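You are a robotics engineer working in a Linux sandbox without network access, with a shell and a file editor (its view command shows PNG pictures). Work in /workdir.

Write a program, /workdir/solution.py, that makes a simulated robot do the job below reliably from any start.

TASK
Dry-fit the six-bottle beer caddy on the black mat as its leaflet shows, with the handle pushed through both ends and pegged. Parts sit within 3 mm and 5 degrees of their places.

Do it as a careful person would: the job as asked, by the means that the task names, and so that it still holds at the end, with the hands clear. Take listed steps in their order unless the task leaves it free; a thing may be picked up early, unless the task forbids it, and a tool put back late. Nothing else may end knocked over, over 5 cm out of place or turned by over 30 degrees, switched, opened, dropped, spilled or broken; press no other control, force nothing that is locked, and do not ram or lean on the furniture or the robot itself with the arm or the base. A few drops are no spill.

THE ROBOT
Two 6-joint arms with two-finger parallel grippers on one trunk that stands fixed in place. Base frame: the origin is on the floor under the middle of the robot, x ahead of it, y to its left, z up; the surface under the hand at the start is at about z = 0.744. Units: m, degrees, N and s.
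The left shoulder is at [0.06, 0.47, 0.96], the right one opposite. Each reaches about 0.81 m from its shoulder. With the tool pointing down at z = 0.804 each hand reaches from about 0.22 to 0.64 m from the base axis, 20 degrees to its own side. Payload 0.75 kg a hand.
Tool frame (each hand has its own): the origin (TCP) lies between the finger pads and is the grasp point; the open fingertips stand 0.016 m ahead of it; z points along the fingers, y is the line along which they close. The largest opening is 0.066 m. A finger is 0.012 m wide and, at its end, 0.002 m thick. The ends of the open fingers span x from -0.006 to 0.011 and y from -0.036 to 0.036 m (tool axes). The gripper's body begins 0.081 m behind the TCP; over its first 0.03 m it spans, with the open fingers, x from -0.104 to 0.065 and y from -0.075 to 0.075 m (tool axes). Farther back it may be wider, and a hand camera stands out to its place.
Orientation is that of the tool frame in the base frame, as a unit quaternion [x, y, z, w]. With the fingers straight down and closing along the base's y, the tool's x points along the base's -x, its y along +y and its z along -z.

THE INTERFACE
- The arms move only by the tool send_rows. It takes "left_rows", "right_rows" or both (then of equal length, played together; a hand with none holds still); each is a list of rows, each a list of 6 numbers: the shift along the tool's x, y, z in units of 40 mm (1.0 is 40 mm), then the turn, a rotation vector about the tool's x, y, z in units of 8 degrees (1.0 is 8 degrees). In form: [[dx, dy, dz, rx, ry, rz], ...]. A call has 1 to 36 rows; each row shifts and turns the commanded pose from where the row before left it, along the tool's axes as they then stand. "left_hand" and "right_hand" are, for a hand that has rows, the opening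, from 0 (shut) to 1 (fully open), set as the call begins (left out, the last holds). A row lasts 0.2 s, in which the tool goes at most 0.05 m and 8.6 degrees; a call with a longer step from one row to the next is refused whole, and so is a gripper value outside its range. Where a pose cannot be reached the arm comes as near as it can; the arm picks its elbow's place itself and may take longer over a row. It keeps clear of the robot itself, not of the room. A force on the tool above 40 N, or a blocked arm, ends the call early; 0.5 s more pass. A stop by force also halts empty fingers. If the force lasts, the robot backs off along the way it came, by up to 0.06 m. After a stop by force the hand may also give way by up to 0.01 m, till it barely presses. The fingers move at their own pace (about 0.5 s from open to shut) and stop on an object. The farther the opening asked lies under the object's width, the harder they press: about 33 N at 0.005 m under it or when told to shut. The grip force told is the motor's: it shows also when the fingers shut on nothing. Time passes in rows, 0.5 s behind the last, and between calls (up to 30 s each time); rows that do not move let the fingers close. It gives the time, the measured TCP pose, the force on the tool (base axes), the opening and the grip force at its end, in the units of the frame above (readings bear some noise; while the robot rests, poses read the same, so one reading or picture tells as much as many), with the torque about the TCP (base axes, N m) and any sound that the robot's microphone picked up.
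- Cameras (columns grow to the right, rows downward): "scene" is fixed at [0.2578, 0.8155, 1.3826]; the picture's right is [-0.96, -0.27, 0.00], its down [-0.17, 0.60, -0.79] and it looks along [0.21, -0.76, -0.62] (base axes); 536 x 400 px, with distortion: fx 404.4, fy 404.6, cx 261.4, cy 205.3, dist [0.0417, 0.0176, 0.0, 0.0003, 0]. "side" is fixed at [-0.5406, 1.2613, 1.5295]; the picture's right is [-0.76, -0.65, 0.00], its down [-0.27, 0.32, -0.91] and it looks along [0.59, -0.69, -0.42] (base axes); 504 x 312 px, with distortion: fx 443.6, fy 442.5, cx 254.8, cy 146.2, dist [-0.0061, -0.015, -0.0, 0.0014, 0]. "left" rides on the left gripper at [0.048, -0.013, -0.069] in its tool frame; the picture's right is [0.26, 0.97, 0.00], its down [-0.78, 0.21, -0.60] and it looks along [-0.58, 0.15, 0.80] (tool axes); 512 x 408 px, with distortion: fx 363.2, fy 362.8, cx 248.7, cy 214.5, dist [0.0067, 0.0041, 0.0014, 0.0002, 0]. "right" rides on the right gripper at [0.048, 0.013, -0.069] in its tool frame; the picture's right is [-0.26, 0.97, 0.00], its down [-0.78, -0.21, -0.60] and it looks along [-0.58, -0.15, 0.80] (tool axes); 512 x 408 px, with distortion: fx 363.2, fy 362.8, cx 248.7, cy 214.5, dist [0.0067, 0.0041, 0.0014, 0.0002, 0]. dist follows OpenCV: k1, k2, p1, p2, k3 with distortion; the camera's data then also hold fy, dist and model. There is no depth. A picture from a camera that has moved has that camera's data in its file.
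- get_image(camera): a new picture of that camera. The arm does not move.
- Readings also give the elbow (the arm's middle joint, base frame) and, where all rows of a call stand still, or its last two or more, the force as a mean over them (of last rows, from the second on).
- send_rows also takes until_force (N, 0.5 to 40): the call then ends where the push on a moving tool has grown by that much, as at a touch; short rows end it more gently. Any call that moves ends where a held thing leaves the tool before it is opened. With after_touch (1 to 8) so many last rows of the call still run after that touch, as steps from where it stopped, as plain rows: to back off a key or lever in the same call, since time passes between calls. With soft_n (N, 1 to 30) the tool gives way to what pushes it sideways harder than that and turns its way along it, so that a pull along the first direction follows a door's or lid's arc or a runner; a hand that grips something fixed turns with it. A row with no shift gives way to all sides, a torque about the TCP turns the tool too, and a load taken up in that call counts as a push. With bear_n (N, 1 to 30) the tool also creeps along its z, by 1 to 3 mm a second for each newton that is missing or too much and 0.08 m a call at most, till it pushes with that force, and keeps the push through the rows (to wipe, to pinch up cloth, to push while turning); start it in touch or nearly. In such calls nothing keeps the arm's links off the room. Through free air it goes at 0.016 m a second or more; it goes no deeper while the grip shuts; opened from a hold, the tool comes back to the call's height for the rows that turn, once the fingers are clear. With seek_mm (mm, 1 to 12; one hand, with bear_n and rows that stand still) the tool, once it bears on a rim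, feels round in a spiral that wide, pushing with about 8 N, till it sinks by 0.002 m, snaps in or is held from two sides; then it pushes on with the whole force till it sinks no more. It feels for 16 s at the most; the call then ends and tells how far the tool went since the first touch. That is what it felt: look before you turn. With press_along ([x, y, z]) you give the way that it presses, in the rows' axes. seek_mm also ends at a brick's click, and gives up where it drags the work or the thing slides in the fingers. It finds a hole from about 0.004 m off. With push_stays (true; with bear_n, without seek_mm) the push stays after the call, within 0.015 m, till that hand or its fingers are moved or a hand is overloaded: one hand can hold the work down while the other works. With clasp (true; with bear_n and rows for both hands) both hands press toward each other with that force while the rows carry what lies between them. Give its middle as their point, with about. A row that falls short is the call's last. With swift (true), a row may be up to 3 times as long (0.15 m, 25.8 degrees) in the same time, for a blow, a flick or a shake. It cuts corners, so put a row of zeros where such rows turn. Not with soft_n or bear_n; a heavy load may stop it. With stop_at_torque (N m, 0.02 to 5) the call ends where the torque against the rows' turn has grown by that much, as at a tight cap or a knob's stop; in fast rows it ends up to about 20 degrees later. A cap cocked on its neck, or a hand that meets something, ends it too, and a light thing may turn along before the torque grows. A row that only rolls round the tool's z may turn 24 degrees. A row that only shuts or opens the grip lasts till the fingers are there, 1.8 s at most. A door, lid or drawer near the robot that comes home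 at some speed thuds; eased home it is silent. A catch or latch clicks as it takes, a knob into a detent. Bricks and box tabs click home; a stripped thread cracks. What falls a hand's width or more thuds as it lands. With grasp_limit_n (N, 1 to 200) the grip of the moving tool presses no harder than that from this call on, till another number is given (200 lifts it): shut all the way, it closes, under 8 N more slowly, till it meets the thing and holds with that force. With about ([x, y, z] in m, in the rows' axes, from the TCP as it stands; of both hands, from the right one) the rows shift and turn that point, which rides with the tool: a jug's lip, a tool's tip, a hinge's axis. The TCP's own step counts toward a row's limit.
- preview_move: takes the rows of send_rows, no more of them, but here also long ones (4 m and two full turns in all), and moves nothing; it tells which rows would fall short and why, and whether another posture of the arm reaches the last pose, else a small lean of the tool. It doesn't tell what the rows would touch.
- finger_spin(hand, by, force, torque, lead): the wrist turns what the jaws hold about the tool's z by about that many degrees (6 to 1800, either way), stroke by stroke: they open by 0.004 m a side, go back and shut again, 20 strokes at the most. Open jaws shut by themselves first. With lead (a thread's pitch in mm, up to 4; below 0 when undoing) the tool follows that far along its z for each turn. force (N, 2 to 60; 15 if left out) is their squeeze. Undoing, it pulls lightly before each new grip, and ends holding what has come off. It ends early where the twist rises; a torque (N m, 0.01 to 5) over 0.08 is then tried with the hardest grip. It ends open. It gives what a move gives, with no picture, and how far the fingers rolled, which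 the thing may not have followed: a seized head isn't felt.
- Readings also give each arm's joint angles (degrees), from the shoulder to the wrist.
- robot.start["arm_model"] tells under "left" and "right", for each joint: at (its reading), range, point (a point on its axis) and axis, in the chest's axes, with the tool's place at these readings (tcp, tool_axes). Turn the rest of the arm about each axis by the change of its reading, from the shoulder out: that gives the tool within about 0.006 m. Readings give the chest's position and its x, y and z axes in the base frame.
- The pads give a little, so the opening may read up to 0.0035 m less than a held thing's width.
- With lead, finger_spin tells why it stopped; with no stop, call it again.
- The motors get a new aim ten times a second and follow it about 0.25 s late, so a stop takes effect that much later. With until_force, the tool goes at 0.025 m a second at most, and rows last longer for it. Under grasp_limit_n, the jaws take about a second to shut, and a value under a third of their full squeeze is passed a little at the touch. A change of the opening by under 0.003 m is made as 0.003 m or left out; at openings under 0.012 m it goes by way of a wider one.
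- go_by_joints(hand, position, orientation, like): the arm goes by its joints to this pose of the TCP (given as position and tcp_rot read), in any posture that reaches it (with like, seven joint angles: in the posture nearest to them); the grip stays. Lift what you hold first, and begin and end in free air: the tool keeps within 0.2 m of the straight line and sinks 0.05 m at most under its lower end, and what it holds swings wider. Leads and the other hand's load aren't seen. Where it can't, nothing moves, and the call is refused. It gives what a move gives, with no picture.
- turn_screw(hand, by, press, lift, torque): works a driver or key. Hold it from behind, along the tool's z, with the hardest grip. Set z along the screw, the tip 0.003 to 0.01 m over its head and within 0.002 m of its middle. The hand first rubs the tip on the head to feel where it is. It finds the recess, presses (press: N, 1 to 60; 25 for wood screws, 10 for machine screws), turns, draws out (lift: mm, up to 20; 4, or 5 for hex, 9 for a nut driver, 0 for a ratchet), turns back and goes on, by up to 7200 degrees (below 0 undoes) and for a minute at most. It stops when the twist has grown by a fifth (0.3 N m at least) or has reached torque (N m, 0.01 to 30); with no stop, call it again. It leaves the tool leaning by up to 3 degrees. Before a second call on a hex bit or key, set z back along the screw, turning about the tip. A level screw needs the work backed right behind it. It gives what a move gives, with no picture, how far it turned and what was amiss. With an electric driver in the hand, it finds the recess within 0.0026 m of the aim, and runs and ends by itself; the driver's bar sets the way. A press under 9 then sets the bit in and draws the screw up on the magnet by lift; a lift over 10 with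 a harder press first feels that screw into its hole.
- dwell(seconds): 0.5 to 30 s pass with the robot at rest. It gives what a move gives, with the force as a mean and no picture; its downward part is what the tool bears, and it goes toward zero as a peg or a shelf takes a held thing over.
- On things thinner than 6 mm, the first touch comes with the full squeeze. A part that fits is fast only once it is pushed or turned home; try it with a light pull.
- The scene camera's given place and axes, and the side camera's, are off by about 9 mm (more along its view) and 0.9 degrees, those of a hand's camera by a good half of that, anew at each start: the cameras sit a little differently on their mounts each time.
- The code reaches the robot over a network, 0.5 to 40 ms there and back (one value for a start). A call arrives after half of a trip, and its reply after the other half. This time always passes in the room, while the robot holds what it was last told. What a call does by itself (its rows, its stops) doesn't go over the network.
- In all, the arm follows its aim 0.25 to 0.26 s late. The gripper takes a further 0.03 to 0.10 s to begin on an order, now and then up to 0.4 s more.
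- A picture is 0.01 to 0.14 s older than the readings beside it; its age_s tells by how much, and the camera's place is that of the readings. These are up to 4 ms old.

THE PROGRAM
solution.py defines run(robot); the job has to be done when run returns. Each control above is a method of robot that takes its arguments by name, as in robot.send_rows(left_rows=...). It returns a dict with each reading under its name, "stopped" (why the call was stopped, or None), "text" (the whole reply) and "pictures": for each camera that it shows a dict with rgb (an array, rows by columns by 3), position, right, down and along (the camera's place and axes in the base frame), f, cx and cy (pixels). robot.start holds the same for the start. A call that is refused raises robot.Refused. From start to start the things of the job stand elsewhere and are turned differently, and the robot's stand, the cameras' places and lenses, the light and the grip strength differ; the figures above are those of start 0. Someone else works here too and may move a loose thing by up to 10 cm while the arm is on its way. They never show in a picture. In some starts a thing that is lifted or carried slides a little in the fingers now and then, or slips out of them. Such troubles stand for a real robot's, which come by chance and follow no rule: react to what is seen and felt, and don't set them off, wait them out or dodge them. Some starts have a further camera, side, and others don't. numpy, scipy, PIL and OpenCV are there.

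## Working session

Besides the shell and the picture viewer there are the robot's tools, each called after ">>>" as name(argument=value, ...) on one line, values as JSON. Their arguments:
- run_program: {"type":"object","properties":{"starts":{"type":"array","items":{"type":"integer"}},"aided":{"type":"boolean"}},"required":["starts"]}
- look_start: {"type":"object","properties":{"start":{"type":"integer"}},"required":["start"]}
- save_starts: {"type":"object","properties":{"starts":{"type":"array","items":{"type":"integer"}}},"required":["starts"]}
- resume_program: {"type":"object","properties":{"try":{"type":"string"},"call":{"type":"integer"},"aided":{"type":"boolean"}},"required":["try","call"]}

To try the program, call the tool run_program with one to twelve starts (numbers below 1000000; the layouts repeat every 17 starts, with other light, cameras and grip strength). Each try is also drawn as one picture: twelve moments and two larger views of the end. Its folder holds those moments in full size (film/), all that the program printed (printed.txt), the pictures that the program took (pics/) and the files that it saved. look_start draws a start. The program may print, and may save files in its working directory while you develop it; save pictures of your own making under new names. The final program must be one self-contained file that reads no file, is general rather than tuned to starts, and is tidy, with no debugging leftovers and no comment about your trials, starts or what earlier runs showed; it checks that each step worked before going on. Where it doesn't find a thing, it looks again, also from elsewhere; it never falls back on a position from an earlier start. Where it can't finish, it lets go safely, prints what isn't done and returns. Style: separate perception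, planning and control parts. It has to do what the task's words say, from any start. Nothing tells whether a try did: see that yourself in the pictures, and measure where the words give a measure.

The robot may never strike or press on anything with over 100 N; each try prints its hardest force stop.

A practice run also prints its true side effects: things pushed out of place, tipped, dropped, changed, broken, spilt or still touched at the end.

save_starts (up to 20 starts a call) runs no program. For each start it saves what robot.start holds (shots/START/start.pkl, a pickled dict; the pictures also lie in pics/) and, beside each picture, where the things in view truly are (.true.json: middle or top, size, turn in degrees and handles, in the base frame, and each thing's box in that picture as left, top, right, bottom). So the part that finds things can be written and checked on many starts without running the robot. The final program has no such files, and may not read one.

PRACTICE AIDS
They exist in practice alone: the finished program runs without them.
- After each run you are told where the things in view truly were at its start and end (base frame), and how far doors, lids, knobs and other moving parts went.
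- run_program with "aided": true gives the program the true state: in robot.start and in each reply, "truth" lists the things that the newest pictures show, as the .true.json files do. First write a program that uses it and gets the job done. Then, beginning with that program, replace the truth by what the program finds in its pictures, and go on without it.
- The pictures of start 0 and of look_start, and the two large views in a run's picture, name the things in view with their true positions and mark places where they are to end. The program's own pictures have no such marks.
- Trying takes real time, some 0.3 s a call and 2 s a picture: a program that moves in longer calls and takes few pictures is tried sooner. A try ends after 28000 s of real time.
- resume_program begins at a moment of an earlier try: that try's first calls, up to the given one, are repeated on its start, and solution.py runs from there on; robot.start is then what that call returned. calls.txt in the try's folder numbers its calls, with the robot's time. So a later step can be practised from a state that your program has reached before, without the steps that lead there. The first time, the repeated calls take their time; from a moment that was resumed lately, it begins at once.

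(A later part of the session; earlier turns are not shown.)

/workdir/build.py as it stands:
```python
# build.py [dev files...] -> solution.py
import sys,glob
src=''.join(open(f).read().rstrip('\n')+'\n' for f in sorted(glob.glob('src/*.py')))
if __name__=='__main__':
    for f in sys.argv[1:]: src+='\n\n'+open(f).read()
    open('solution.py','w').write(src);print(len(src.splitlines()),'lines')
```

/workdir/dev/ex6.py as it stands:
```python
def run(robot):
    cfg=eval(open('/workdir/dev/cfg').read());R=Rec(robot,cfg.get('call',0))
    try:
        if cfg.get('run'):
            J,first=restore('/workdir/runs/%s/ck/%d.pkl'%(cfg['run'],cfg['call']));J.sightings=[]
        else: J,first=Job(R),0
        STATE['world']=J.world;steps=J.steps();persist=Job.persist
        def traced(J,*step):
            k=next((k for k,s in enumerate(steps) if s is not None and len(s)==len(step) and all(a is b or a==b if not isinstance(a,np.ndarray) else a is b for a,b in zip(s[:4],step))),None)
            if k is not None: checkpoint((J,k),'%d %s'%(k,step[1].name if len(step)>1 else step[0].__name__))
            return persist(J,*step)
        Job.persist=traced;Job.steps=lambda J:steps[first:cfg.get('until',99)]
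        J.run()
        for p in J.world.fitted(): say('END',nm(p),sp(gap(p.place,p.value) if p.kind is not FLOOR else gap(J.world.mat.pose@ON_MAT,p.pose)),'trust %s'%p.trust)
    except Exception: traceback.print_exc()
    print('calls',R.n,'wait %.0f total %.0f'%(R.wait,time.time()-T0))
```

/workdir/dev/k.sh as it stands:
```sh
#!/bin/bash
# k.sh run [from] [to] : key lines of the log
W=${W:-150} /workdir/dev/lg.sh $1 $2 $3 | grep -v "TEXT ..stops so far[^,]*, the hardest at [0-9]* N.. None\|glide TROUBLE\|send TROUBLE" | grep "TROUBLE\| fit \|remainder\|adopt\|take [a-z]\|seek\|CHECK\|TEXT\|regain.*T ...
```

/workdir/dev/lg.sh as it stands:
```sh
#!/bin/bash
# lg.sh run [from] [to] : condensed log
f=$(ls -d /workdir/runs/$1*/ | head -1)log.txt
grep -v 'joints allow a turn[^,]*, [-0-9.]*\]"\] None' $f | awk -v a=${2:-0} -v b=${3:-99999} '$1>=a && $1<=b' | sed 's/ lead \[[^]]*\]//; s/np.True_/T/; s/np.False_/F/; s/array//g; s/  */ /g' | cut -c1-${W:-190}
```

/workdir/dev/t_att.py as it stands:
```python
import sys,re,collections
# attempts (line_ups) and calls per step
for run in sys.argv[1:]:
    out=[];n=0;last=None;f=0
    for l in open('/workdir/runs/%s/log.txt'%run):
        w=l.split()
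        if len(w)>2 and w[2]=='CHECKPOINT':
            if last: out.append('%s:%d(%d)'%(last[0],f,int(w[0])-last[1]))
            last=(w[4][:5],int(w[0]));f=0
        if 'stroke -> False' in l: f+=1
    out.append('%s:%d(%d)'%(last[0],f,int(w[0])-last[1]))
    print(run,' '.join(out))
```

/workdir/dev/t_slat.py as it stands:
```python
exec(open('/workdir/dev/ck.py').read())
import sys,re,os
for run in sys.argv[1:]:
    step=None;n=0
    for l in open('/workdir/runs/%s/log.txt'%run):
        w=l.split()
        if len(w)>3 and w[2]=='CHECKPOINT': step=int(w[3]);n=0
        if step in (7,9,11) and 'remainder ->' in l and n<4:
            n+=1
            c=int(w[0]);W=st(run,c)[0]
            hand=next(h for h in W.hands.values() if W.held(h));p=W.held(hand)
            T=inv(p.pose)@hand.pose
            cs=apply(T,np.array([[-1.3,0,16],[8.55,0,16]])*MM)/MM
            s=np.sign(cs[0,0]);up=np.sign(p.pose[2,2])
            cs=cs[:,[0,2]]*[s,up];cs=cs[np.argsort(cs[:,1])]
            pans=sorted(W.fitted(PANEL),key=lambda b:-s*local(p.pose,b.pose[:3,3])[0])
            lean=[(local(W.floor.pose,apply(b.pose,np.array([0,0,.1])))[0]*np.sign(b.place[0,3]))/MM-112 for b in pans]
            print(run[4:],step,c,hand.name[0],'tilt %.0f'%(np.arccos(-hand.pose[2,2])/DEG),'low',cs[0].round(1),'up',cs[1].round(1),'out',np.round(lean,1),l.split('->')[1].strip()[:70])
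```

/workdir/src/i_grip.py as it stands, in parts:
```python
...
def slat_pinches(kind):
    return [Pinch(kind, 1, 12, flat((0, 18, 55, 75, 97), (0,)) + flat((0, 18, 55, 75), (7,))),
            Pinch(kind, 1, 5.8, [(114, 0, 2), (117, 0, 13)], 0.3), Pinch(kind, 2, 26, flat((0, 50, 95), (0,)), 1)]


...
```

```bash
cd /workdir; python3 dev/t_slat.py 039_start133; python3 dev/t_att.py 039_start133; cat src/l_crew.py src/k_drive.py
```

```text
start133 7 324 l tilt 58 low [112.4   4.3] up [107.5  12.9] out [ 0.6 -0.8] 2.5 of 7.5 astray 1.1 off [ 0.9 -0.5  2.4  0.3  0.  -0. ]
start133 9 389 l tilt 59 low [113.3   5.7] up [108.5  14.2] out [0.4 0.1] 0.6 of 7.5 astray 0.8 off [-0.6 -0.3 -0.1  0.3  0.4  0.1]
start133 11 457 l tilt 59 low [113.8   5.3] up [108.9  13.9] out [0.3 0.2] 2.2 of 7.5 astray 0.3 off [0.1 0.2 1.7 0.  0.3 0. ]
039_start133 pale:0(51) pale:0(22) red:0(48) red:0(22) pale:0(41) pale:0(24)


# ---------------------------------------------------------------- control: both arms and the cameras

class Crew:
    """Takes pictures and moves the arms, keeping each out of the other's way."""

    RESTS = np.array([20, -22, 108, 0, 80, 20]) * DEG

    def __init__(self, robot, world):
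        self.robot, self.world = robot, world
        self.drives = {hand: Drive(robot, world, hand) for hand in world.hands.values()}

    def look(self, name, recent=None):
        sighting = Sighting(self.world, name, Picture(self.robot.get_image(camera=name)["pictures"][name]))
        sighting.absorb()
        if name in HANDS:
            sighting.review(recent)
        return sighting

    def space(self, hand, opening=None, others=None):
        part = self.world.held(hand)
        return Space(self.world, hand, opening, part and (part, part.value), others=others)

    def sweep(self, hand, tools, opening=None):
        """The room that an arm and its load take in some tool poses."""
        part = self.world.held(hand)
        return ([Space.arm_of(hand, q, opening) for q in hand.linkage.joints(tools)]
                + ([part.shape.boxes.at(tool @ part.value).grown(8 * MM) for tool in tools] if part else []))

    def rest(self, hand):
        if norm(hand.q - self.RESTS) > 0.1:
            space = self.space(hand)
            self.drives[hand].travel(space, space.route(hand.q, self.RESTS))

    def go(self, hand, q, opening=None, further=()):
        """Brings an arm to joint angles. The other, if it is idle, first makes room for that and for further tool poses."""
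        other = self.world.other(hand)
        room = self.sweep(hand, np.array([hand.linkage.tool(q), *further]), opening)
        if not self.world.held(other) and Space.arm_of(other).clearance(Boxes.join(room), 0.02) < 0.01:
            self.rest(other)
        space = self.space(hand, opening and max(opening, hand.opening))
        try:
            corners = space.route(hand.q, q, patience=150)
        except NoWay:
            if not self.world.held(other):
                self.rest(other)
            space = self.space(hand, opening and max(opening, hand.opening))
            corners = space.route(hand.q, q)
        self.drives[hand].travel(space, corners, opening)

    def watching_opening(self, watcher):
        return watcher.opening if self.world.held(watcher) else FULL_OPEN

    def post(self, watcher, question, others=(), used=()):
        """The posture from which an arm answers a question best, clear of further boxes."""
        opening, watcher.opening = watcher.opening, self.watching_opening(watcher)
        try:
            space = self.space(watcher, others=[Space.arm_of(self.world.other(watcher)), *others])
            return Lookout(self.world, watcher, used).best(space, question)[0]
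        finally:
            watcher.opening = opening

    def stand(self, watcher, q):
        if norm(watcher.q - q) > DEG or watcher.opening < self.watching_opening(watcher) - 5 * MM:
            self.go(watcher, q, None if self.world.held(watcher) else FULL_OPEN)

    def ask(self, watcher, question):
        self.stand(watcher, self.post(watcher, question))
        self.look(watcher.name, question.frame)

    def inspect(self, part, used=()):
        """Looks closely, with an idle hand, at where a part is thought to be."""
        at = part.pose @ frame(place=part.shape.middle)
        for watcher in sorted(self.world.idle(), key=lambda hand: norm(hand.linkage.shoulder - at[:3, 3])):
            with suppress(NoWay):
                with doubting(self.world, part):
                    q = self.post(watcher, Question(self.world, part, (part.parent, at, spread(1, np.inf))), used=used)
                self.stand(watcher, q)
                return self.look(watcher.name, part)
        raise NoWay(f"the {part.kind.name} cannot be looked at")


class Search:
    """Makes sure that the loose parts are where they are thought to be, and finds those that are not."""

    def __init__(self, crew, sightings=()):
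        self.crew, self.world, self.sightings = crew, crew.world, list(sightings)

    def check(self, part):
        used = []
        while not part.lost and abs(part.sureness) < 1 and len(used) < 3:
            part.trust = np.maximum(part.trust, 0)
            self.sightings.append(self.crew.inspect(part, used))
            used.append(self.world.cameras[self.sightings[-1].name].pose[:3, 3])
        if part.trust[0] < 1 or part.sureness < 0:
            self.world.lose(part)
        else:
            part.trust = np.maximum(part.trust, 1)

    def sweep(self, unseen):
        views = [(*Lookout(self.world, hand).widest(self.crew.space(hand, FULL_OPEN), unseen), hand) for hand in self.world.idle()]
        _, q, hand = max(views, key=lambda view: view[0])
        self.crew.stand(hand, q)
        return self.crew.look(hand.name)

    def confirm(self, part, pose, trust):
        """Supposes that a lost part is at a pose, and tells whether close looks bear that out."""
        part.reset(pose, spread(1.5, 3 if part.kind is PEG else 1))
        part.lost, part.trust[:] = False, (trust, 0)
        try:
            self.check(part)
        except NoWay:
            self.world.lose(part)
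        if self.world.overlap(part) > 5 * MM + self.world.slack(part):
            self.world.lose(part)
        return not part.lost

    def hunt(self, part):
        """Follows the best guess until two cameras from different sides bear it out. Tells whether the part is found."""
        if all(sighting.name in HANDS for sighting in self.sightings):
            self.sightings += [self.crew.look(name) for name in self.world.cameras if name not in HANDS]
        near, small = part.pose[:3, 3], part.kind is PEG
        unseen, struck, refuted, used, best = Unseen(self.world, near), 0, [], [], (0, 0, None)
        for _ in range(14):
            for sighting in self.sightings[struck:]:
                unseen.strike(sighting)
            finder, struck = Finder(self.world, self.sightings, refuted, None if small else near), len(self.sightings)
            pose, score = finder.best(part)
            witnesses, deniers = finder.witnesses(part, pose)
            sights = unit(np.reshape(witnesses, (-1, 3)) - pose[:3, 3])
            if norm(pose[:3, 3] - part.pose[:3, 3]) > 0.03:
                used = []
            if deniers < 2 and np.min(sights @ sights.T, initial=1) < np.cos(15 * DEG):
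                if self.confirm(part, pose, small):
                    return True
            elif deniers < 2 and score > 20 and len(used) < 3:
                best = max(best, (len(witnesses), score, pose), key=lambda guess: guess[:2])
                part.reset(pose, spread(3, 3))
                with suppress(NoWay):
                    self.sightings.append(self.crew.inspect(part, used + witnesses))
                    used.append(self.world.cameras[self.sightings[-1].name].pose[:3, 3])
                    continue
            refuted += [pose[:3, 3]] if score > 20 else []
            self.sightings.append(self.sweep(unseen))
        return best[0] > 0 and self.confirm(part, best[2], small)

    def seek(self, part):
        """A part that has slipped has most likely fallen back to where it rested."""
        last, rest, part.rest = part.pose, part.rest, None
        if rest is None or not self.confirm(part, self.world.bench.pose @ rest, 0):
            part.reset(last, spread(3, 3))
            if not self.hunt(part):
                part.reset(last, spread(3, 3))
        part.sought = part.lost

    def run(self, parts):
        self.world.searching = True
        try:
            for part in parts:
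                self.check(part)
            for part in sorted(parts, key=lambda each: -each.shape.radius):
                if part.lost:
                    self.seek(part)
        finally:
            self.world.searching = False


# ---------------------------------------------------------------- control: moving the soft arms

class Lead:
    """How far each joint's command has to run ahead of the joint, learnt as the arm moves.

    Its terms: friction against the joint's way, sag under the arm's weight and under the load, a bias, and a local rest."""

    LOCAL = np.array([0.05, 0.15, 0.15, 0.12, 0.12, 0.1]) * DEG
    NOISE = np.array([0.06, 0.12, 0.15, 0.08, 0.15, 0.08]) * DEG

    def __init__(self, linkage):
        self.linkage = linkage
        self.value = np.array([[0.15, 0, 0, 0], [0.81, -0.1, -0.25, -0.27], [0.4, -0.05, -0.3, -0.09],
                               [0.13, -0.69, -1.5, 0], [0.12, -0.25, -1, -0.1], [0.1, 0, -1.5, 0]]) * DEG
        doubt = np.array([[0.07, 0, 0, 0.08], [0.2, 0.04, 0.15, 0.2], [0.15, 0.06, 0.2, 0.2],
                          [0.07, 0.3, 1, 0.15], [0.07, 0.25, 0.7, 0.15], [0.07, 0, 1, 0.15]]) * DEG
        self.value = np.c_[self.value, np.zeros(6)]
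        self.cov = np.array([np.diag(np.square(row)) for row in np.c_[doubt, self.LOCAL]])
        self.way, self.q = np.zeros(6), np.zeros(6)
        self.load = (0.0, np.zeros(3))  # its weight, and its centre in the tool's axes

    def kept(self, q):
        return np.exp(-norm(q - self.q) / 0.7)

    def terms(self, q, way):
        centre = apply(self.linkage.tool(q), self.load[1])
        load = -self.load[0] * np.r_[EZ, np.cross(centre, EZ)] @ self.linkage.screws(q)
        return np.c_[way, self.linkage.loads(q), load, np.ones(6), np.full(6, self.kept(q))]

    def at(self, q, way):
        return np.sum(self.terms(q, way) * self.value, 1)

    def learn(self, q, way, lead, joints):
        kept, self.q = self.kept(q), q
        self.value[:, -1] *= kept
        self.cov[:, -1] *= kept
        self.cov[:, :, -1] *= kept
        self.cov[:, -1, -1] += (1 - kept ** 2) * self.LOCAL ** 2
        for j, terms in zip(np.flatnonzero(joints), self.terms(q, way)[joints]):
            gain = self.cov[j] @ terms / (terms @ self.cov[j] @ terms + self.NOISE[j] ** 2)
            self.value[j] += gain * np.clip(lead[j] - terms @ self.value[j], -0.7 * DEG, 0.7 * DEG)
            self.cov[j] -= np.outer(gain, terms @ self.cov[j])

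    def insist(self, lags):
        """Joints that have stuck get more lead."""
        self.value[:, -1] += np.clip(0.7 * lags, -0.3 * DEG, 0.3 * DEG)


class Drive:
    """Moves one arm so that its tool truly gets to where it is sent."""

    def __init__(self, robot, world, hand):
        self.robot, self.world, self.hand, self.linkage = robot, world, hand, hand.linkage
        self.lead = Lead(hand.linkage)
        self.aim = self.linkage.tool(hand.parent.read)
        self.shut = False
        self.drift = np.inf  # how many calls ago the commanded pose was set outright

    def sync(self):
        """Sets the commanded pose outright, since rows only tell changes to it."""
        read = self.hand.parent.read
        if np.isinf(self.drift):
            self.lead.way = np.zeros(6)
            self.aim = self.linkage.tool(read + self.lead.at(read, self.lead.way))
        with suppress(self.robot.Refused):
            reply = self.robot.go_by_joints(hand=self.hand.name, position=self.aim[:3, 3].tolist(),
                                            orientation=Rotation.from_matrix(self.aim[:3, :3]).as_quat().tolist(),
                                            like=np.insert(read / DEG, 2, 0).tolist())
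            self.world.follow(reply)
            self.drift = np.inf if reply["stopped"] else 0

    def send(self, aims, opening=None, **options):
        """Plays rows through commanded poses."""
        rows = []
        for aim in aims:
            step = gap(self.aim, aim)
            count = int(max(norm(step[:3]) / 0.049, norm(step[3:]) / (8.5 * DEG))) + 1
            for k in range(count):
                pose = blend(self.aim, aim, 1 / (count - k))
                rows.append((gap(self.aim, pose) / spread(40, 8)).tolist())
                self.aim = pose
        if opening is not None:
            self.shut = opening == 0
            options[self.hand.name + "_hand"] = float(np.clip(opening / FULL_OPEN, 0, 1))
        for first in range(0, len(rows), 36):
            reply = self.robot.send_rows(**{self.hand.name + "_rows": rows[first:first + 36]}, **options)
            self.world.follow(reply)
            self.drift += 1
            stopped = reply["stopped"] or ("out of reach" in reply["text"] and "a row was out of reach")
            if stopped:
                self.drift = np.inf
                self.sync()
            for hand in self.world.hands.values():
                part = self.world.held(hand)
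                if part and hand.opening < EMPTY:
                    self.world.lose(part)
                    raise Trouble(f"the {part.kind.name} slipped out of the {hand.name} hand")
            if stopped:
                raise Trouble(f"the {self.hand.name} arm was stopped: {stopped}")

    def play(self, path, opening=None, free=True):
        """Leads the joints through true angles, one set for each row."""
        part = self.world.held(self.hand)
        self.lead.load = (part.kind.weight, apply(part.value, part.kind.centre)) if part and part.kind is not FLOOR else (0.0, np.zeros(3))
        begin = last = self.hand.parent.read
        command, way, aims = self.linkage.joints(self.aim), self.lead.way, []
        travelled = np.zeros(6)
        for q in path:
            read = self.hand.reading_for(q)
            moving = np.abs(read - last) > np.where(np.sign(read - last) == way, 0.02, 0.06) * DEG
            turned = moving & (np.sign(read - last) != way)
            travelled = np.where(turned, 0, travelled) + np.abs(read - last) * moving
            way, last = np.where(moving, np.sign(read - last), way), np.where(moving, read, last)
            command = np.where(moving, read + self.lead.at(read, way), command)
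            aims.append(self.linkage.tool(command))
        self.lead.way = way
        self.send(aims, opening)
        read = self.hand.parent.read
        if free and np.isfinite(self.drift):
            asked, stuck = travelled > 0.04 * DEG, np.abs(read - begin) < 0.04 * DEG
            self.lead.learn(read, way, command - read, asked & ~stuck)
            self.lead.insist(np.where(asked & stuck, last - read, 0))

    def travel(self, space, corners, opening=None):
        """Goes through free air along a route."""
        if np.isinf(self.drift) or (self.drift > (30 if space.load else 5) and space.clearance(self.hand.q) >= 0.6 * space.SAFE):
            self.sync()
        self.play(space.paced(corners), opening)
        self.expect(gap(self.hand.pose, self.linkage.tool(corners[-1])), 30 * MM)

    def expect(self, miss, limit):
        """A hand that is farther than the limit from where it was sent is no longer commanded as it is thought to be."""
        if norm(miss[:3]) > limit:
            self.drift = np.inf
            raise Trouble(f"the {self.hand.name} hand is not where it was sent")

    def glide(self, poses, pace=8 * MM, opening=None, free=True):
        """Goes in straight lines through tool poses, by so much in each row."""
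        line, last = [], self.hand.pose
        for pose in poses:
            step = gap(last, pose)
            count = int(max(norm(step[:3]), norm(step[3:]) * 0.2) / pace) + 1
            line += [blend(last, pose, (k + 1) / count) for k in range(count)]
            last = pose
        self.play(self.linkage.joints(np.array(line + line[-1:])), opening, free)

    def settle(self, pose, at, tolerance, tries=4):
        """Trims the tool to a pose, within a tolerance at the pose 'at'. Shoulder and elbow turn back only if they must."""
        for left in range(tries, -1, -1):
            miss = gap(np.eye(4), inv(at) @ pose @ inv(self.hand.pose) @ at) / tolerance
            self.expect(miss * tolerance, (14 if left else 9) * MM)
            if np.abs(miss).max() < 1 or not left:
                return
            rows = adjoint(inv(at)) @ self.linkage.screws(self.hand.q) / tolerance[:, None]
            choices = []
            for stiff in ((), (1,), (2,), (1, 2)):
                ease = np.where(np.isin(np.arange(6), stiff), 1e-4, 0.7) * DEG
                step = np.linalg.solve(rows.T @ rows + np.diag(ease ** -2), rows.T @ miss)
                back = (step * self.lead.way < -0.01 * DEG)[1:3]
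                choices.append((np.abs(rows @ step - miss).max() + 0.6 * back.sum(), step))
            self.play([self.linkage.joints(self.hand.pose) + min(choices, key=lambda choice: choice[0])[1]] * 2)

    def grip(self, opening):
        self.send([self.aim], opening)

    def clasp(self, squeeze):
        self.send([self.aim], 0, grasp_limit_n=squeeze)
        if squeeze < FULL_SQUEEZE:  # the fingers shut more slowly
            self.send([self.aim] * 5)
```

```bash
cd /workdir && sed -i 's/(117, 0, 13)\]/(118, 0, 13)]/' src/i_grip.py && echo "dict()" > dev/cfg && python3 build.py dev/trace.py dev/ex6.py && cp solution.py sol_dev_040.py
```

```text
3515 lines
```

>>> run_program(starts=[145,150,137,151,141,136])

```text
start 145: the program ran to its end; ended at 1601 s after 732 calls; force stops 0; side effects: none; picture: runs/040_start145/film.png
truly, at the start (base frame, m): caddy floor middle [0.552, -0.002, 0.751], turned -90.0 degrees; end panel middle [0.505, -0.332, 0.874], turned 0.0 degrees; pale slat middle [0.419, 0.395, 0.763], turned 0.0 degrees; red slat middle [0.419, 0.226, 0.763], turned 0.0 degrees; pale slat middle [0.419, 0.311, 0.763], turned 0.0 degrees; top rail middle [0.35, -0.002, 0.757], turned -90.0 degrees; short divider middle [0.505, -0.207, 0.781], turned 0.0 degrees; handle peg middle [0.584, 0.298, 0.772], turned 129.0 degrees; end panel middle [0.505, -0.396, 0.874], turned 0.0 degrees; pale slat middle [0.419, 0.353, 0.763], turned 0.0 degrees; red slat middle [0.481, 0.159, 0.754], turned 180.0 degrees; pale slat middle [0.419, 0.269, 0.763], turned 0.0 degrees; top rail middle [0.412, -0.002, 0.757], turned -90.0 degrees; short divider middle [0.505, -0.267, 0.781], turned 0.0 degrees; handle peg middle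 [0.265, 0.201, 0.766], turned -52.0 degrees; long divider middle [0.335, -0.293, 0.786], turned -90.0 degrees
truly, at the end (base frame, m): caddy floor middle [0.552, -0.002, 0.751], turned -94.0 degrees; end panel middle [0.544, -0.114, 0.872], turned -4.0 degrees; pale slat middle [0.475, 0.003, 0.837], turned 86.0 degrees; red slat middle [0.476, 0.003, 0.811], turned 86.0 degrees; pale slat middle [0.475, 0.003, 0.785], turned 86.0 degrees; top rail middle [0.468, 0.004, 0.855], turned -94.0 degrees; short divider middle [0.549, -0.038, 0.795], turned -4.0 degrees; handle peg middle [0.56, 0.125, 0.984], turned 97.0 degrees; end panel middle [0.559, 0.109, 0.872], turned 176.0 degrees; pale slat middle [0.627, -0.007, 0.837], turned 86.0 degrees; red slat middle [0.627, -0.007, 0.811], turned -94.0 degrees; pale slat middle [0.627, -0.007, 0.785], turned 86.0 degrees; top rail middle [0.636, -0.008, 0.855], turned -94.0 degrees; short divider middle [0.555, 0.034, 0.795], turned -5.0 degrees; handle peg middle [0.543, -0.128, 0.984], turned -61.0 degrees; long divider middle [0.552, -0.002, 0.792], turned -94.0 degrees
The caddy is assembled.
calls 732 wait 806 total 1319

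start 150: the program ran to its end; ended at 1702 s after 795 calls; force stops 0; side effects: none; picture: runs/040_start150/film.png
truly, at the start (base frame, m): caddy floor middle [0.552, 0.098, 0.751], turned -90.0 degrees; end panel middle [0.505, -0.232, 0.874], turned 0.0 degrees; pale slat middle [0.48, 0.547, 0.748], turned -155.0 degrees; red slat middle [0.419, 0.326, 0.763], turned 0.0 degrees; pale slat middle [0.419, 0.411, 0.763], turned 0.0 degrees; top rail middle [0.35, 0.098, 0.757], turned -90.0 degrees; short divider middle [0.505, -0.107, 0.781], turned 0.0 degrees; handle peg middle [0.408, 0.254, 0.766], turned -37.0 degrees; end panel middle [0.505, -0.296, 0.874], turned 0.0 degrees; pale slat middle [0.419, 0.452, 0.763], turned 0.0 degrees; red slat middle [0.419, 0.285, 0.763], turned 0.0 degrees; pale slat middle [0.419, 0.369, 0.763], turned 0.0 degrees; top rail middle [0.412, 0.098, 0.757], turned -90.0 degrees; short divider middle [0.505, -0.167, 0.781], turned 0.0 degrees; handle peg middle [0.331, 0.527, 0.766], turned 52.0 degrees; long divider middle [0.335, -0.193, 0.786], turned -90.0 degrees
truly, at the end (base frame, m): caddy floor middle [0.548, 0.097, 0.751], turned -88.0 degrees; end panel middle [0.551, -0.015, 0.872], turned 2.0 degrees; pale slat middle [0.472, 0.095, 0.837], turned -88.0 degrees; red slat middle [0.472, 0.095, 0.811], turned -88.0 degrees; pale slat middle [0.472, 0.095, 0.785], turned -88.0 degrees; top rail middle [0.463, 0.094, 0.855], turned -88.0 degrees; short divider middle [0.548, 0.061, 0.795], turned -178.0 degrees; handle peg middle [0.551, -0.03, 0.984], turned -11.0 degrees; end panel middle [0.544, 0.209, 0.872], turned -178.0 degrees; pale slat middle [0.624, 0.1, 0.837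], turned -88.0 degrees; red slat middle [0.623, 0.099, 0.811], turned -88.0 degrees; pale slat middle [0.624, 0.1, 0.785], turned -88.0 degrees; top rail middle [0.632, 0.1, 0.855], turned -88.0 degrees; short divider middle [0.547, 0.133, 0.795], turned -178.0 degrees; handle peg middle [0.543, 0.225, 0.984], turned -144.0 degrees; long divider middle [0.548, 0.097, 0.792], turned 92.0 degrees
The caddy is assembled.
calls 795 wait 873 total 1408

start 137: the program ran to its end; ended at 1595 s after 718 calls; force stops 0; side effects: none; picture: runs/040_start137/film.png
truly, at the start (base frame, m): caddy floor middle [0.552, -0.002, 0.751], turned -90.0 degrees; end panel middle [0.505, -0.332, 0.874], turned 0.0 degrees; pale slat middle [0.419, 0.395, 0.763], turned 0.0 degrees; red slat middle [0.419, 0.226, 0.763], turned 0.0 degrees; pale slat middle [0.419, 0.311, 0.763], turned 0.0 degrees; top rail middle [0.354, -0.009, 0.757], turned -90.0 degrees; short divider middle [0.505, -0.207, 0.781], turned 0.0 degrees; handle peg middle [0.552, 0.271, 0.77], turned 124.0 degrees; end panel middle [0.505, -0.396, 0.874], turned 0.0 degrees; pale slat middle [0.419, 0.353, 0.763], turned 0.0 degrees; red slat middle [0.419, 0.185, 0.763], turned 0.0 degrees; pale slat middle [0.647, 0.291, 0.753], turned -90.0 degrees; top rail middle [0.412, -0.002, 0.757], turned -90.0 degrees; short divider middle [0.505, -0.267, 0.781], turned 0.0 degrees; handle peg middle [0.576, 0.362, 0.77], turned -61.0 degrees; long divider middle [0.335, -0.293, 0.786], turned -90.0 degrees
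truly, at the end (base frame, m): caddy floor middle [0.552, -0.003, 0.751], turned -94.0 degrees; end panel middle [0.544, -0.115, 0.872], turned -4.0 degrees; pale slat middle [0.476, 0.003, 0.837], turned 86.0 degrees; red slat middle [0.476, 0.003, 0.811], turned 86.0 degrees; pale slat middle [0.476, 0.002, 0.785], turned 86.0 degrees; top rail middle [0.468, 0.003, 0.855], turned -94.0 degrees; short divider middle [0.55, -0.039, 0.795], turned -4.0 degrees; handle peg middle [0.56, 0.123, 0.984], turned 35.0 degrees; end panel middle [0.559, 0.109, 0.872], turned 176.0 degrees; pale slat middle [0.628, -0.008, 0.837], turned 86.0 degrees; red slat middle [0.628, -0.008, 0.811], turned 86.0 degrees; pale slat middle [0.627, -0.008, 0.785], turned -94.0 degrees; top rail middle [0.636, -0.009, 0.855], turned -94.0 degrees; short divider middle [0.555, 0.033, 0.795], turned -4.0 degrees; handle peg middle [0.543, -0.13, 0.984], turned -101.0 degrees; long divider middle [0.552, -0.003, 0.792], turned 86.0 degrees
The caddy is assembled.
calls 718 wait 799 total 1351

start 151: the program ran to its end; ended at 1326 s after 755 calls; force stops 0; side effects: none; picture: runs/040_start151/film.png
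truly, at the start (base frame, m): caddy floor middle [0.552, -0.002, 0.751], turned -90.0 degrees; end panel middle [0.505, -0.332, 0.874], turned 0.0 degrees; pale slat middle [0.475, 0.446, 0.748], turned 17.0 degrees; red slat middle [0.419, 0.226, 0.763], turned 0.0 degrees; pale slat middle [0.419, 0.311, 0.763], turned 0.0 degrees; top rail middle [0.35, -0.002, 0.757], turned -90.0 degrees; short divider middle [0.505, -0.207, 0.781], turned 0.0 degrees; handle peg middle [0.34, 0.15, 0.766], turned -91.0 degrees; end panel middle [0.505, -0.396, 0.874], turned 0.0 degrees; pale slat middle [0.419, 0.353, 0.763], turned 0.0 degrees; red slat middle [0.419, 0.185, 0.763], turned 0.0 degrees; pale slat middle [0.419, 0.269, 0.763], turned 0.0 degrees; top rail middle [0.412, -0.002, 0.757], turned -90.0 degrees; short divider middle [0.505, -0.267, 0.781], turned 0.0 degrees; handle peg middle [0.665, 0.269, 0.766], turned 9.0 degrees; long divider middle [0.335, -0.293, 0.786], turned -90.0 degrees
truly, at the end (base frame, m): caddy floor middle [0.551, -0.003, 0.751], turned -94.0 degrees; end panel middle [0.544, -0.115, 0.872], turned -4.0 degrees; pale slat middle [0.475, 0.003, 0.837], turned -94.0 degrees; red slat middle [0.475, 0.003, 0.811], turned 86.0 degrees; pale slat middle [0.476, 0.002, 0.785], turned 86.0 degrees; top rail middle [0.468, 0.003, 0.855], turned -94.0 degrees; short divider middle [0.549, -0.038, 0.795], turned -4.0 degrees; handle peg middle [0.543, -0.129, 0.984], turned -85.0 degrees; end panel middle [0.559, 0.109, 0.872], turned 176.0 degrees; pale slat middle [0.627, -0.007, 0.837], turned 86.0 degrees; red slat middle [0.627, -0.007, 0.811], turned 86.0 degrees; pale slat middle [0.627, -0.007, 0.785], turned 86.0 degrees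; top rail middle [0.636, -0.008, 0.855], turned -94.0 degrees; short divider middle [0.554, 0.034, 0.795], turned -4.0 degrees; handle peg middle [0.56, 0.124, 0.984], turned -10.0 degrees; long divider middle [0.552, -0.002, 0.792], turned -94.0 degrees
The caddy is assembled.
calls 755 wait 720 total 1086

start 141: the program did not end by itself; ended at 76 s after 25 calls; force stops 0; side effects: none; picture: runs/040_start141/film.png
truly, at the start (base frame, m): caddy floor middle [0.551, 0.001, 0.751], turned -87.0 degrees; end panel middle [0.505, -0.332, 0.874], turned 0.0 degrees; pale slat middle [0.644, 0.365, 0.753], turned -91.0 degrees; red slat middle [0.419, 0.226, 0.763], turned 0.0 degrees; pale slat middle [0.419, 0.311, 0.763], turned 0.0 degrees; top rail middle [0.35, -0.002, 0.757], turned -90.0 degrees; short divider middle [0.505, -0.207, 0.781], turned 0.0 degrees; handle peg middle [0.569, 0.306, 0.77], turned -54.0 degrees; end panel middle [0.505, -0.396, 0.874], turned 0.0 degrees; pale slat middle [0.419, 0.353, 0.763], turned 0.0 degrees; red slat middle [0.419, 0.185, 0.763], turned 0.0 degrees; pale slat middle [0.419, 0.269, 0.763], turned 0.0 degrees; top rail middle [0.412, -0.002, 0.757], turned -90.0 degrees; short divider middle [0.505, -0.267, 0.781], turned 0.0 degrees; handle peg middle [0.545, 0.386, 0.77], turned -37.0 degrees; long divider middle [0.335, -0.293, 0.786], turned -90.0 degrees
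truly, at the end (base frame, m): caddy floor middle [0.551, 0.001, 0.751], turned -87.0 degrees; end panel middle [0.505, -0.332, 0.874], turned 0.0 degrees; pale slat middle [0.644, 0.365, 0.753], turned -91.0 degrees; red slat middle [0.419, 0.226, 0.763], turned 0.0 degrees; pale slat middle [0.419, 0.311, 0.763], turned 0.0 degrees; top rail middle [0.35, -0.002, 0.757], turned -90.0 degrees; short divider middle [0.505, -0.207, 0.781], turned 0.0 degrees; handle peg middle [0.569, 0.306, 0.77], turned -54.0 degrees; end panel middle [0.505, -0.396, 0.874], turned 0.0 degrees; pale slat middle [0.419, 0.353, 0.763], turned 0.0 degrees; red slat middle [0.419, 0.185, 0.763], turned 0.0 degrees; pale slat middle [0.419, 0.269, 0.763], turned 0.0 degrees; top rail middle [0.412, -0.002, 0.757], turned -90.0 degrees; short divider middle [0.505, -0.267, 0.781], turned 0.0 degrees; handle peg middle [0.545, 0.386, 0.77], turned -37.0 degrees; long divider middle [0.335, -0.293, 0.786], turned -90.0 degrees

start 136: the program ran to its end; ended at 2770 s after 1070 calls; force stops 2, the hardest at 40 N; side effects: none; picture: runs/040_start136/film.png
truly, at the start (base frame, m): caddy floor middle [0.552, -0.002, 0.751], turned -90.0 degrees; end panel middle [0.505, -0.332, 0.874], turned 0.0 degrees; pale slat middle [0.419, 0.395, 0.763], turned 0.0 degrees; red slat middle [0.419, 0.226, 0.763], turned 0.0 degrees; pale slat middle [0.419, 0.311, 0.763], turned 0.0 degrees; top rail middle [0.35, -0.002, 0.757], turned -90.0 degrees; short divider middle [0.505, -0.207, 0.781], turned 0.0 degrees; handle peg middle [0.581, 0.373, 0.77], turned -92.0 degrees; end panel middle [0.505, -0.396, 0.874], turned 0.0 degrees; pale slat middle [0.413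, 0.436, 0.753], turned -4.0 degrees; red slat middle [0.419, 0.185, 0.763], turned 0.0 degrees; pale slat middle [0.419, 0.269, 0.763], turned 0.0 degrees; top rail middle [0.412, -0.002, 0.757], turned -90.0 degrees; short divider middle [0.505, -0.267, 0.781], turned 0.0 degrees; handle peg middle [0.586, 0.175, 0.77], turned 101.0 degrees; long divider middle [0.335, -0.293, 0.786], turned -90.0 degrees
truly, at the end (base frame, m): caddy floor middle [0.567, 0.019, 0.751], turned -92.0 degrees; end panel middle [0.59, -0.093, 0.837], turned -5.0 degrees; pale slat middle [0.487, 0.02, 0.831], turned 86.0 degrees; red slat middle [0.488, 0.02, 0.805], turned 86.0 degrees; pale slat middle [0.491, 0.019, 0.779], turned 88.0 degrees; top rail middle [0.478, 0.022, 0.85], turned -95.0 degrees; short divider middle [0.564, -0.02, 0.795], turned -3.0 degrees; handle peg middle [0.581, 0.373, 0.77], turned -92.0 degrees; end panel middle [0.571, 0.13, 0.872], turned 178.0 degrees; pale slat middle [0.652, 0.014, 0.825], turned 92.0 degrees; red slat middle [0.643, 0.014, 0.799], turned 88.0 degrees; pale slat middle [0.64, -0.003, 0.773], turned 87.0 degrees; top rail middle [0.662, 0.016, 0.85], turned -87.0 degrees; short divider middle [0.567, 0.052, 0.795], turned 178.0 degrees; handle peg middle [0.586, 0.175, 0.77], turned 101.0 degrees; long divider middle [0.566, 0.017, 0.792], turned 88.0 degrees
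Trouble: the short divider does not go in
Trouble: the handle is not where it was
Trouble: the right hand is not where it was sent
Trouble: the right arm was stopped: stopped in row 6 (right hand): the force on the tool passed its limit at 40 N (the readings are from after the stop); the commanded pose is now the measured one
Trouble: the handle has shifted too far in the fingers
Trouble: the handle slipped out of the right hand
Trouble: no handle was found
Trouble: no handle was found
Trouble: the left arm was stopped: stopped in row 20 (left hand): the force on the tool passed its limit at 40 N (the readings are from after the stop); the commanded pose is now the measured one
Trouble: no way was found to bring the handle into its place
Trouble: no handle was found
Trouble: no handle was found
Trouble: no handle was found
Trouble: no handle was found
Trouble: no handle was found
Giving up: too many tries have failed
Not done: one handle is not fitted; one peg is not fitted; one peg is not fitted; one end panel sits 4.4 mm and 2.4 degrees off; one end panel sits 34.4 mm and 17.2 degrees off
calls 1070 wait 1099 total 2492
```

```bash
cd /workdir; ls runs/040_start141; tail -5 runs/040_start141/log.txt; cat runs/040_start141/printed.txt; tail -5 runs/040_start141/calls.txt; free -m; df -h /workdir /tmp | cat; du -sh runs; python3 dev/t_att.py 040_start145 040_start150 040_start137 040_start151 040_start136
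```

```text
calls.txt
ck
film
film.png
joints.pkl
log.txt
ov
pics
printed.txt
solution.py
st
  23   111     look -> left floor0 211/0.72 red_slat0 260/0.56 red_slat1 66/0.39 pale_slat3 1468/0.07! top_rail0 659/0.60 top_rail1 1128/0.50 handle0 465/0.68
  23   111   inspect -> trust [-1. -1.]
  23   111   sweep 251
  24   112     travel -> 2 corners q[51. 63. 38. 83. 42. 51.] right err [0.8 1.6 1.2] 0.3 lead [ 0.01 -0.49 -0.8   0.7   0.38 -0.58] F [-14. -16.   4.] w 65.9
  25   113     look -> right red_slat0 151/0.85 red_slat1 697/0.70 pale_slat0 797/0.66 pale_slat1 866/0.68 pale_slat2 868/0.73
21 62.1 s get_image
22 72.5 s send_rows
23 72.5 s get_image
24 75.5 s send_rows
25 75.6 s get_image
               total        used        free      shared  buff/cache   available
Mem:            3984         398        3021          13         820        3586
Swap:              0           0           0
Filesystem      Size  Used Avail Use% Mounted on
/dev/vda        252G   14G   68G  17% /
/dev/vda        252G   14G   68G  17% /
12G	runs
040_start145 surve:0(29) set_f:0(49) end:3(66) end:0(41) long:0(24) short:2(57) short:0(42) pale:0(34) pale:0(25) red:0(30) red:1(35) pale:0(31) pale:0(34) top:0(36) top:0(34) handl:0(104) peg:0(30) peg:0(25) centr:0(6)
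040_start150 surve:0(24) set_f:0(18) end:1(44) end:1(53) long:0(46) short:0(42) short:0(51) pale:0(49) pale:0(25) red:0(44) red:0(37) pale:0(43) pale:0(19) top:0(28) top:0(30) handl:1(128) peg:0(43) peg:0(42) centr:0(29)
040_start137 surve:0(23) set_f:0(33) end:1(36) end:2(69) long:0(32) short:0(27) short:0(53) pale:0(46) pale:0(28) red:0(31) red:0(26) pale:0(30) pale:0(23) top:0(33) top:0(31) handl:1(113) peg:0(46) peg:0(30) centr:0(8)
040_start151 surve:0(19) set_f:0(35) end:2(51) end:0(34) long:0(28) short:3(79) short:0(40) pale:0(37) pale:0(25) red:0(35) red:0(25) pale:0(35) pale:0(38) top:1(50) top:0(45) handl:0(95) peg:0(40) peg:0(38) centr:0(6)
040_start136 surve:0(19) set_f:0(36) end:0(22) end:0(36) long:0(36) short:5(134) short:0(47) pale:0(30) pale:0(25) red:0(34) red:0(30) pale:0(30) pale:0(23) top:0(30) top:2(81) handl:1(457)
```

```bash
cd /workdir && grep CHECKPOINT runs/040_start136/log.txt | tail -3; c=$(grep "CHECKPOINT 15" runs/040_start136/log.txt | awk '{print $NF}'); W=190 dev/k.sh 040_start136 $c $((c+150))
```

```text
 502   794 CHECKPOINT 13 top rail 502
 532   832 CHECKPOINT 14 top rail 532
 613   946 CHECKPOINT 15 handle 613
613 fit -> (([-0.4, -0.3, 1.6, -0.4, -0.3, 0.1]), 'floor', ([ 0.9, -1.3, 0.2, 0.2, 0.1, -4.3]))
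613 adopt -> ('top_rail1', T, ([-0.4, -0.3, 1.6, -0.4, -0.3, 0.1]))
613 CHECKPOINT 15 handle 613
613 take handle0 right c[-35. 0. -0.] tilt 38 head 92 q[ 52. 34. 111. 80. 24. -110.] cost 0.7
616 approach TROUBLE the handle is not where it was
616 take TROUBLE the handle is not where it was
616 seek handle0
628 seek -> (False, '[294. -2. 761.] x[-0. 1. 0.] z[-0.99 -0. 0.14]')
628 take handle0 right c[-35. 0. -0.] tilt 11 head 138 q[ 57. 41. 86. 14. 52. 138.] cost 0.5
638 fit handle0 f0.0 right c[-34. -0. -0.] tilt 90 head 4 q[ 48. 30. 106. -126. 60. -124.] cost 1.9
655 rem -0.5 a 1.0 off [-0.5 0. -0.8 -0.4 -0.1 0.1]
657 regain -> ('handle0', True)
657 rem 6.5 a 1.1 off [ 6.5 0.1 -1.7 -1.6 0.3 0.1]
659 regain -> ('handle0', True)
659 rem 6.7 a 2.0 off [ 6.7 0.1 -1.2 -4.1 1.3 0.1]
661 rem 1.4 a 3.4 off [ 1.3 0.2 -0.4 -3.8 1.5 0.1]
664 rem 13.3 a 3.3 off [13.2 4. 0.2 -0.1 1.2 1.6]
666 rem 12.0 a 4.1 off [11.9 5.2 1.4 -0.7 1. 2.1]
668 regain -> ('end_panel0', True)
668 regain -> ('handle0', True)
668 regain -> ('floor0', True)
668 regain -> ('handle0', True)
671 regain -> ('long_divider0', True)
671 regain -> ('end_panel0', True)
671 regain -> ('floor0', True)
671 regain -> ('handle0', True)
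672 regain -> ('handle0', True)
674 settle TROUBLE the right hand is not where it was sent
674 line_up TROUBLE the right hand is not where it was sent
675 fit TROUBLE the right hand is not where it was sent
678 TEXT ['stopped in row 6 (right hand): the force on the tool passed its limit at 40 N (the readings are from after the stop); the commanded pose is now the measured one'] stopped in
679 travel TROUBLE the right arm was stopped: stopped in row 6 (right hand): the force on the tool passed its limit at 40 N (the readings are from after the stop); the commanded pose i
680 fit handle0 f0.0 right c[35. -4. 0.] tilt 99 head 6 q[ 46. 32. 113. -139. 72. -110.] cost 3.6
682 regain -> ('floor0', True)
682 regain -> ('handle0', True)
683 line_up TROUBLE the handle has shifted too far in the fingers
684 fit TROUBLE the handle has shifted too far in the fingers
687 TEXT ['stopped in row 15 (right hand): the arm was blocked; the commanded pose is now the measured one'] stopped in row 15 (right hand): the arm was blocked; the commanded pose is 
688 travel TROUBLE the handle slipped out of the right hand
689 seek handle0
693 regain -> ('handle0', True)
695 regain -> ('handle0', True)
708 regain -> ('long_divider0', True)
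734 seek -> (True, '[ 531. -144. 1075.] x[-0.45 -0.74 -0.5 ] z[ 0.01 -0.56 0.83]')
734 seek handle0
752 regain -> ('long_divider0', True)
752 regain -> ('peg1', True)
759 regain -> ('long_divider0', True)
```

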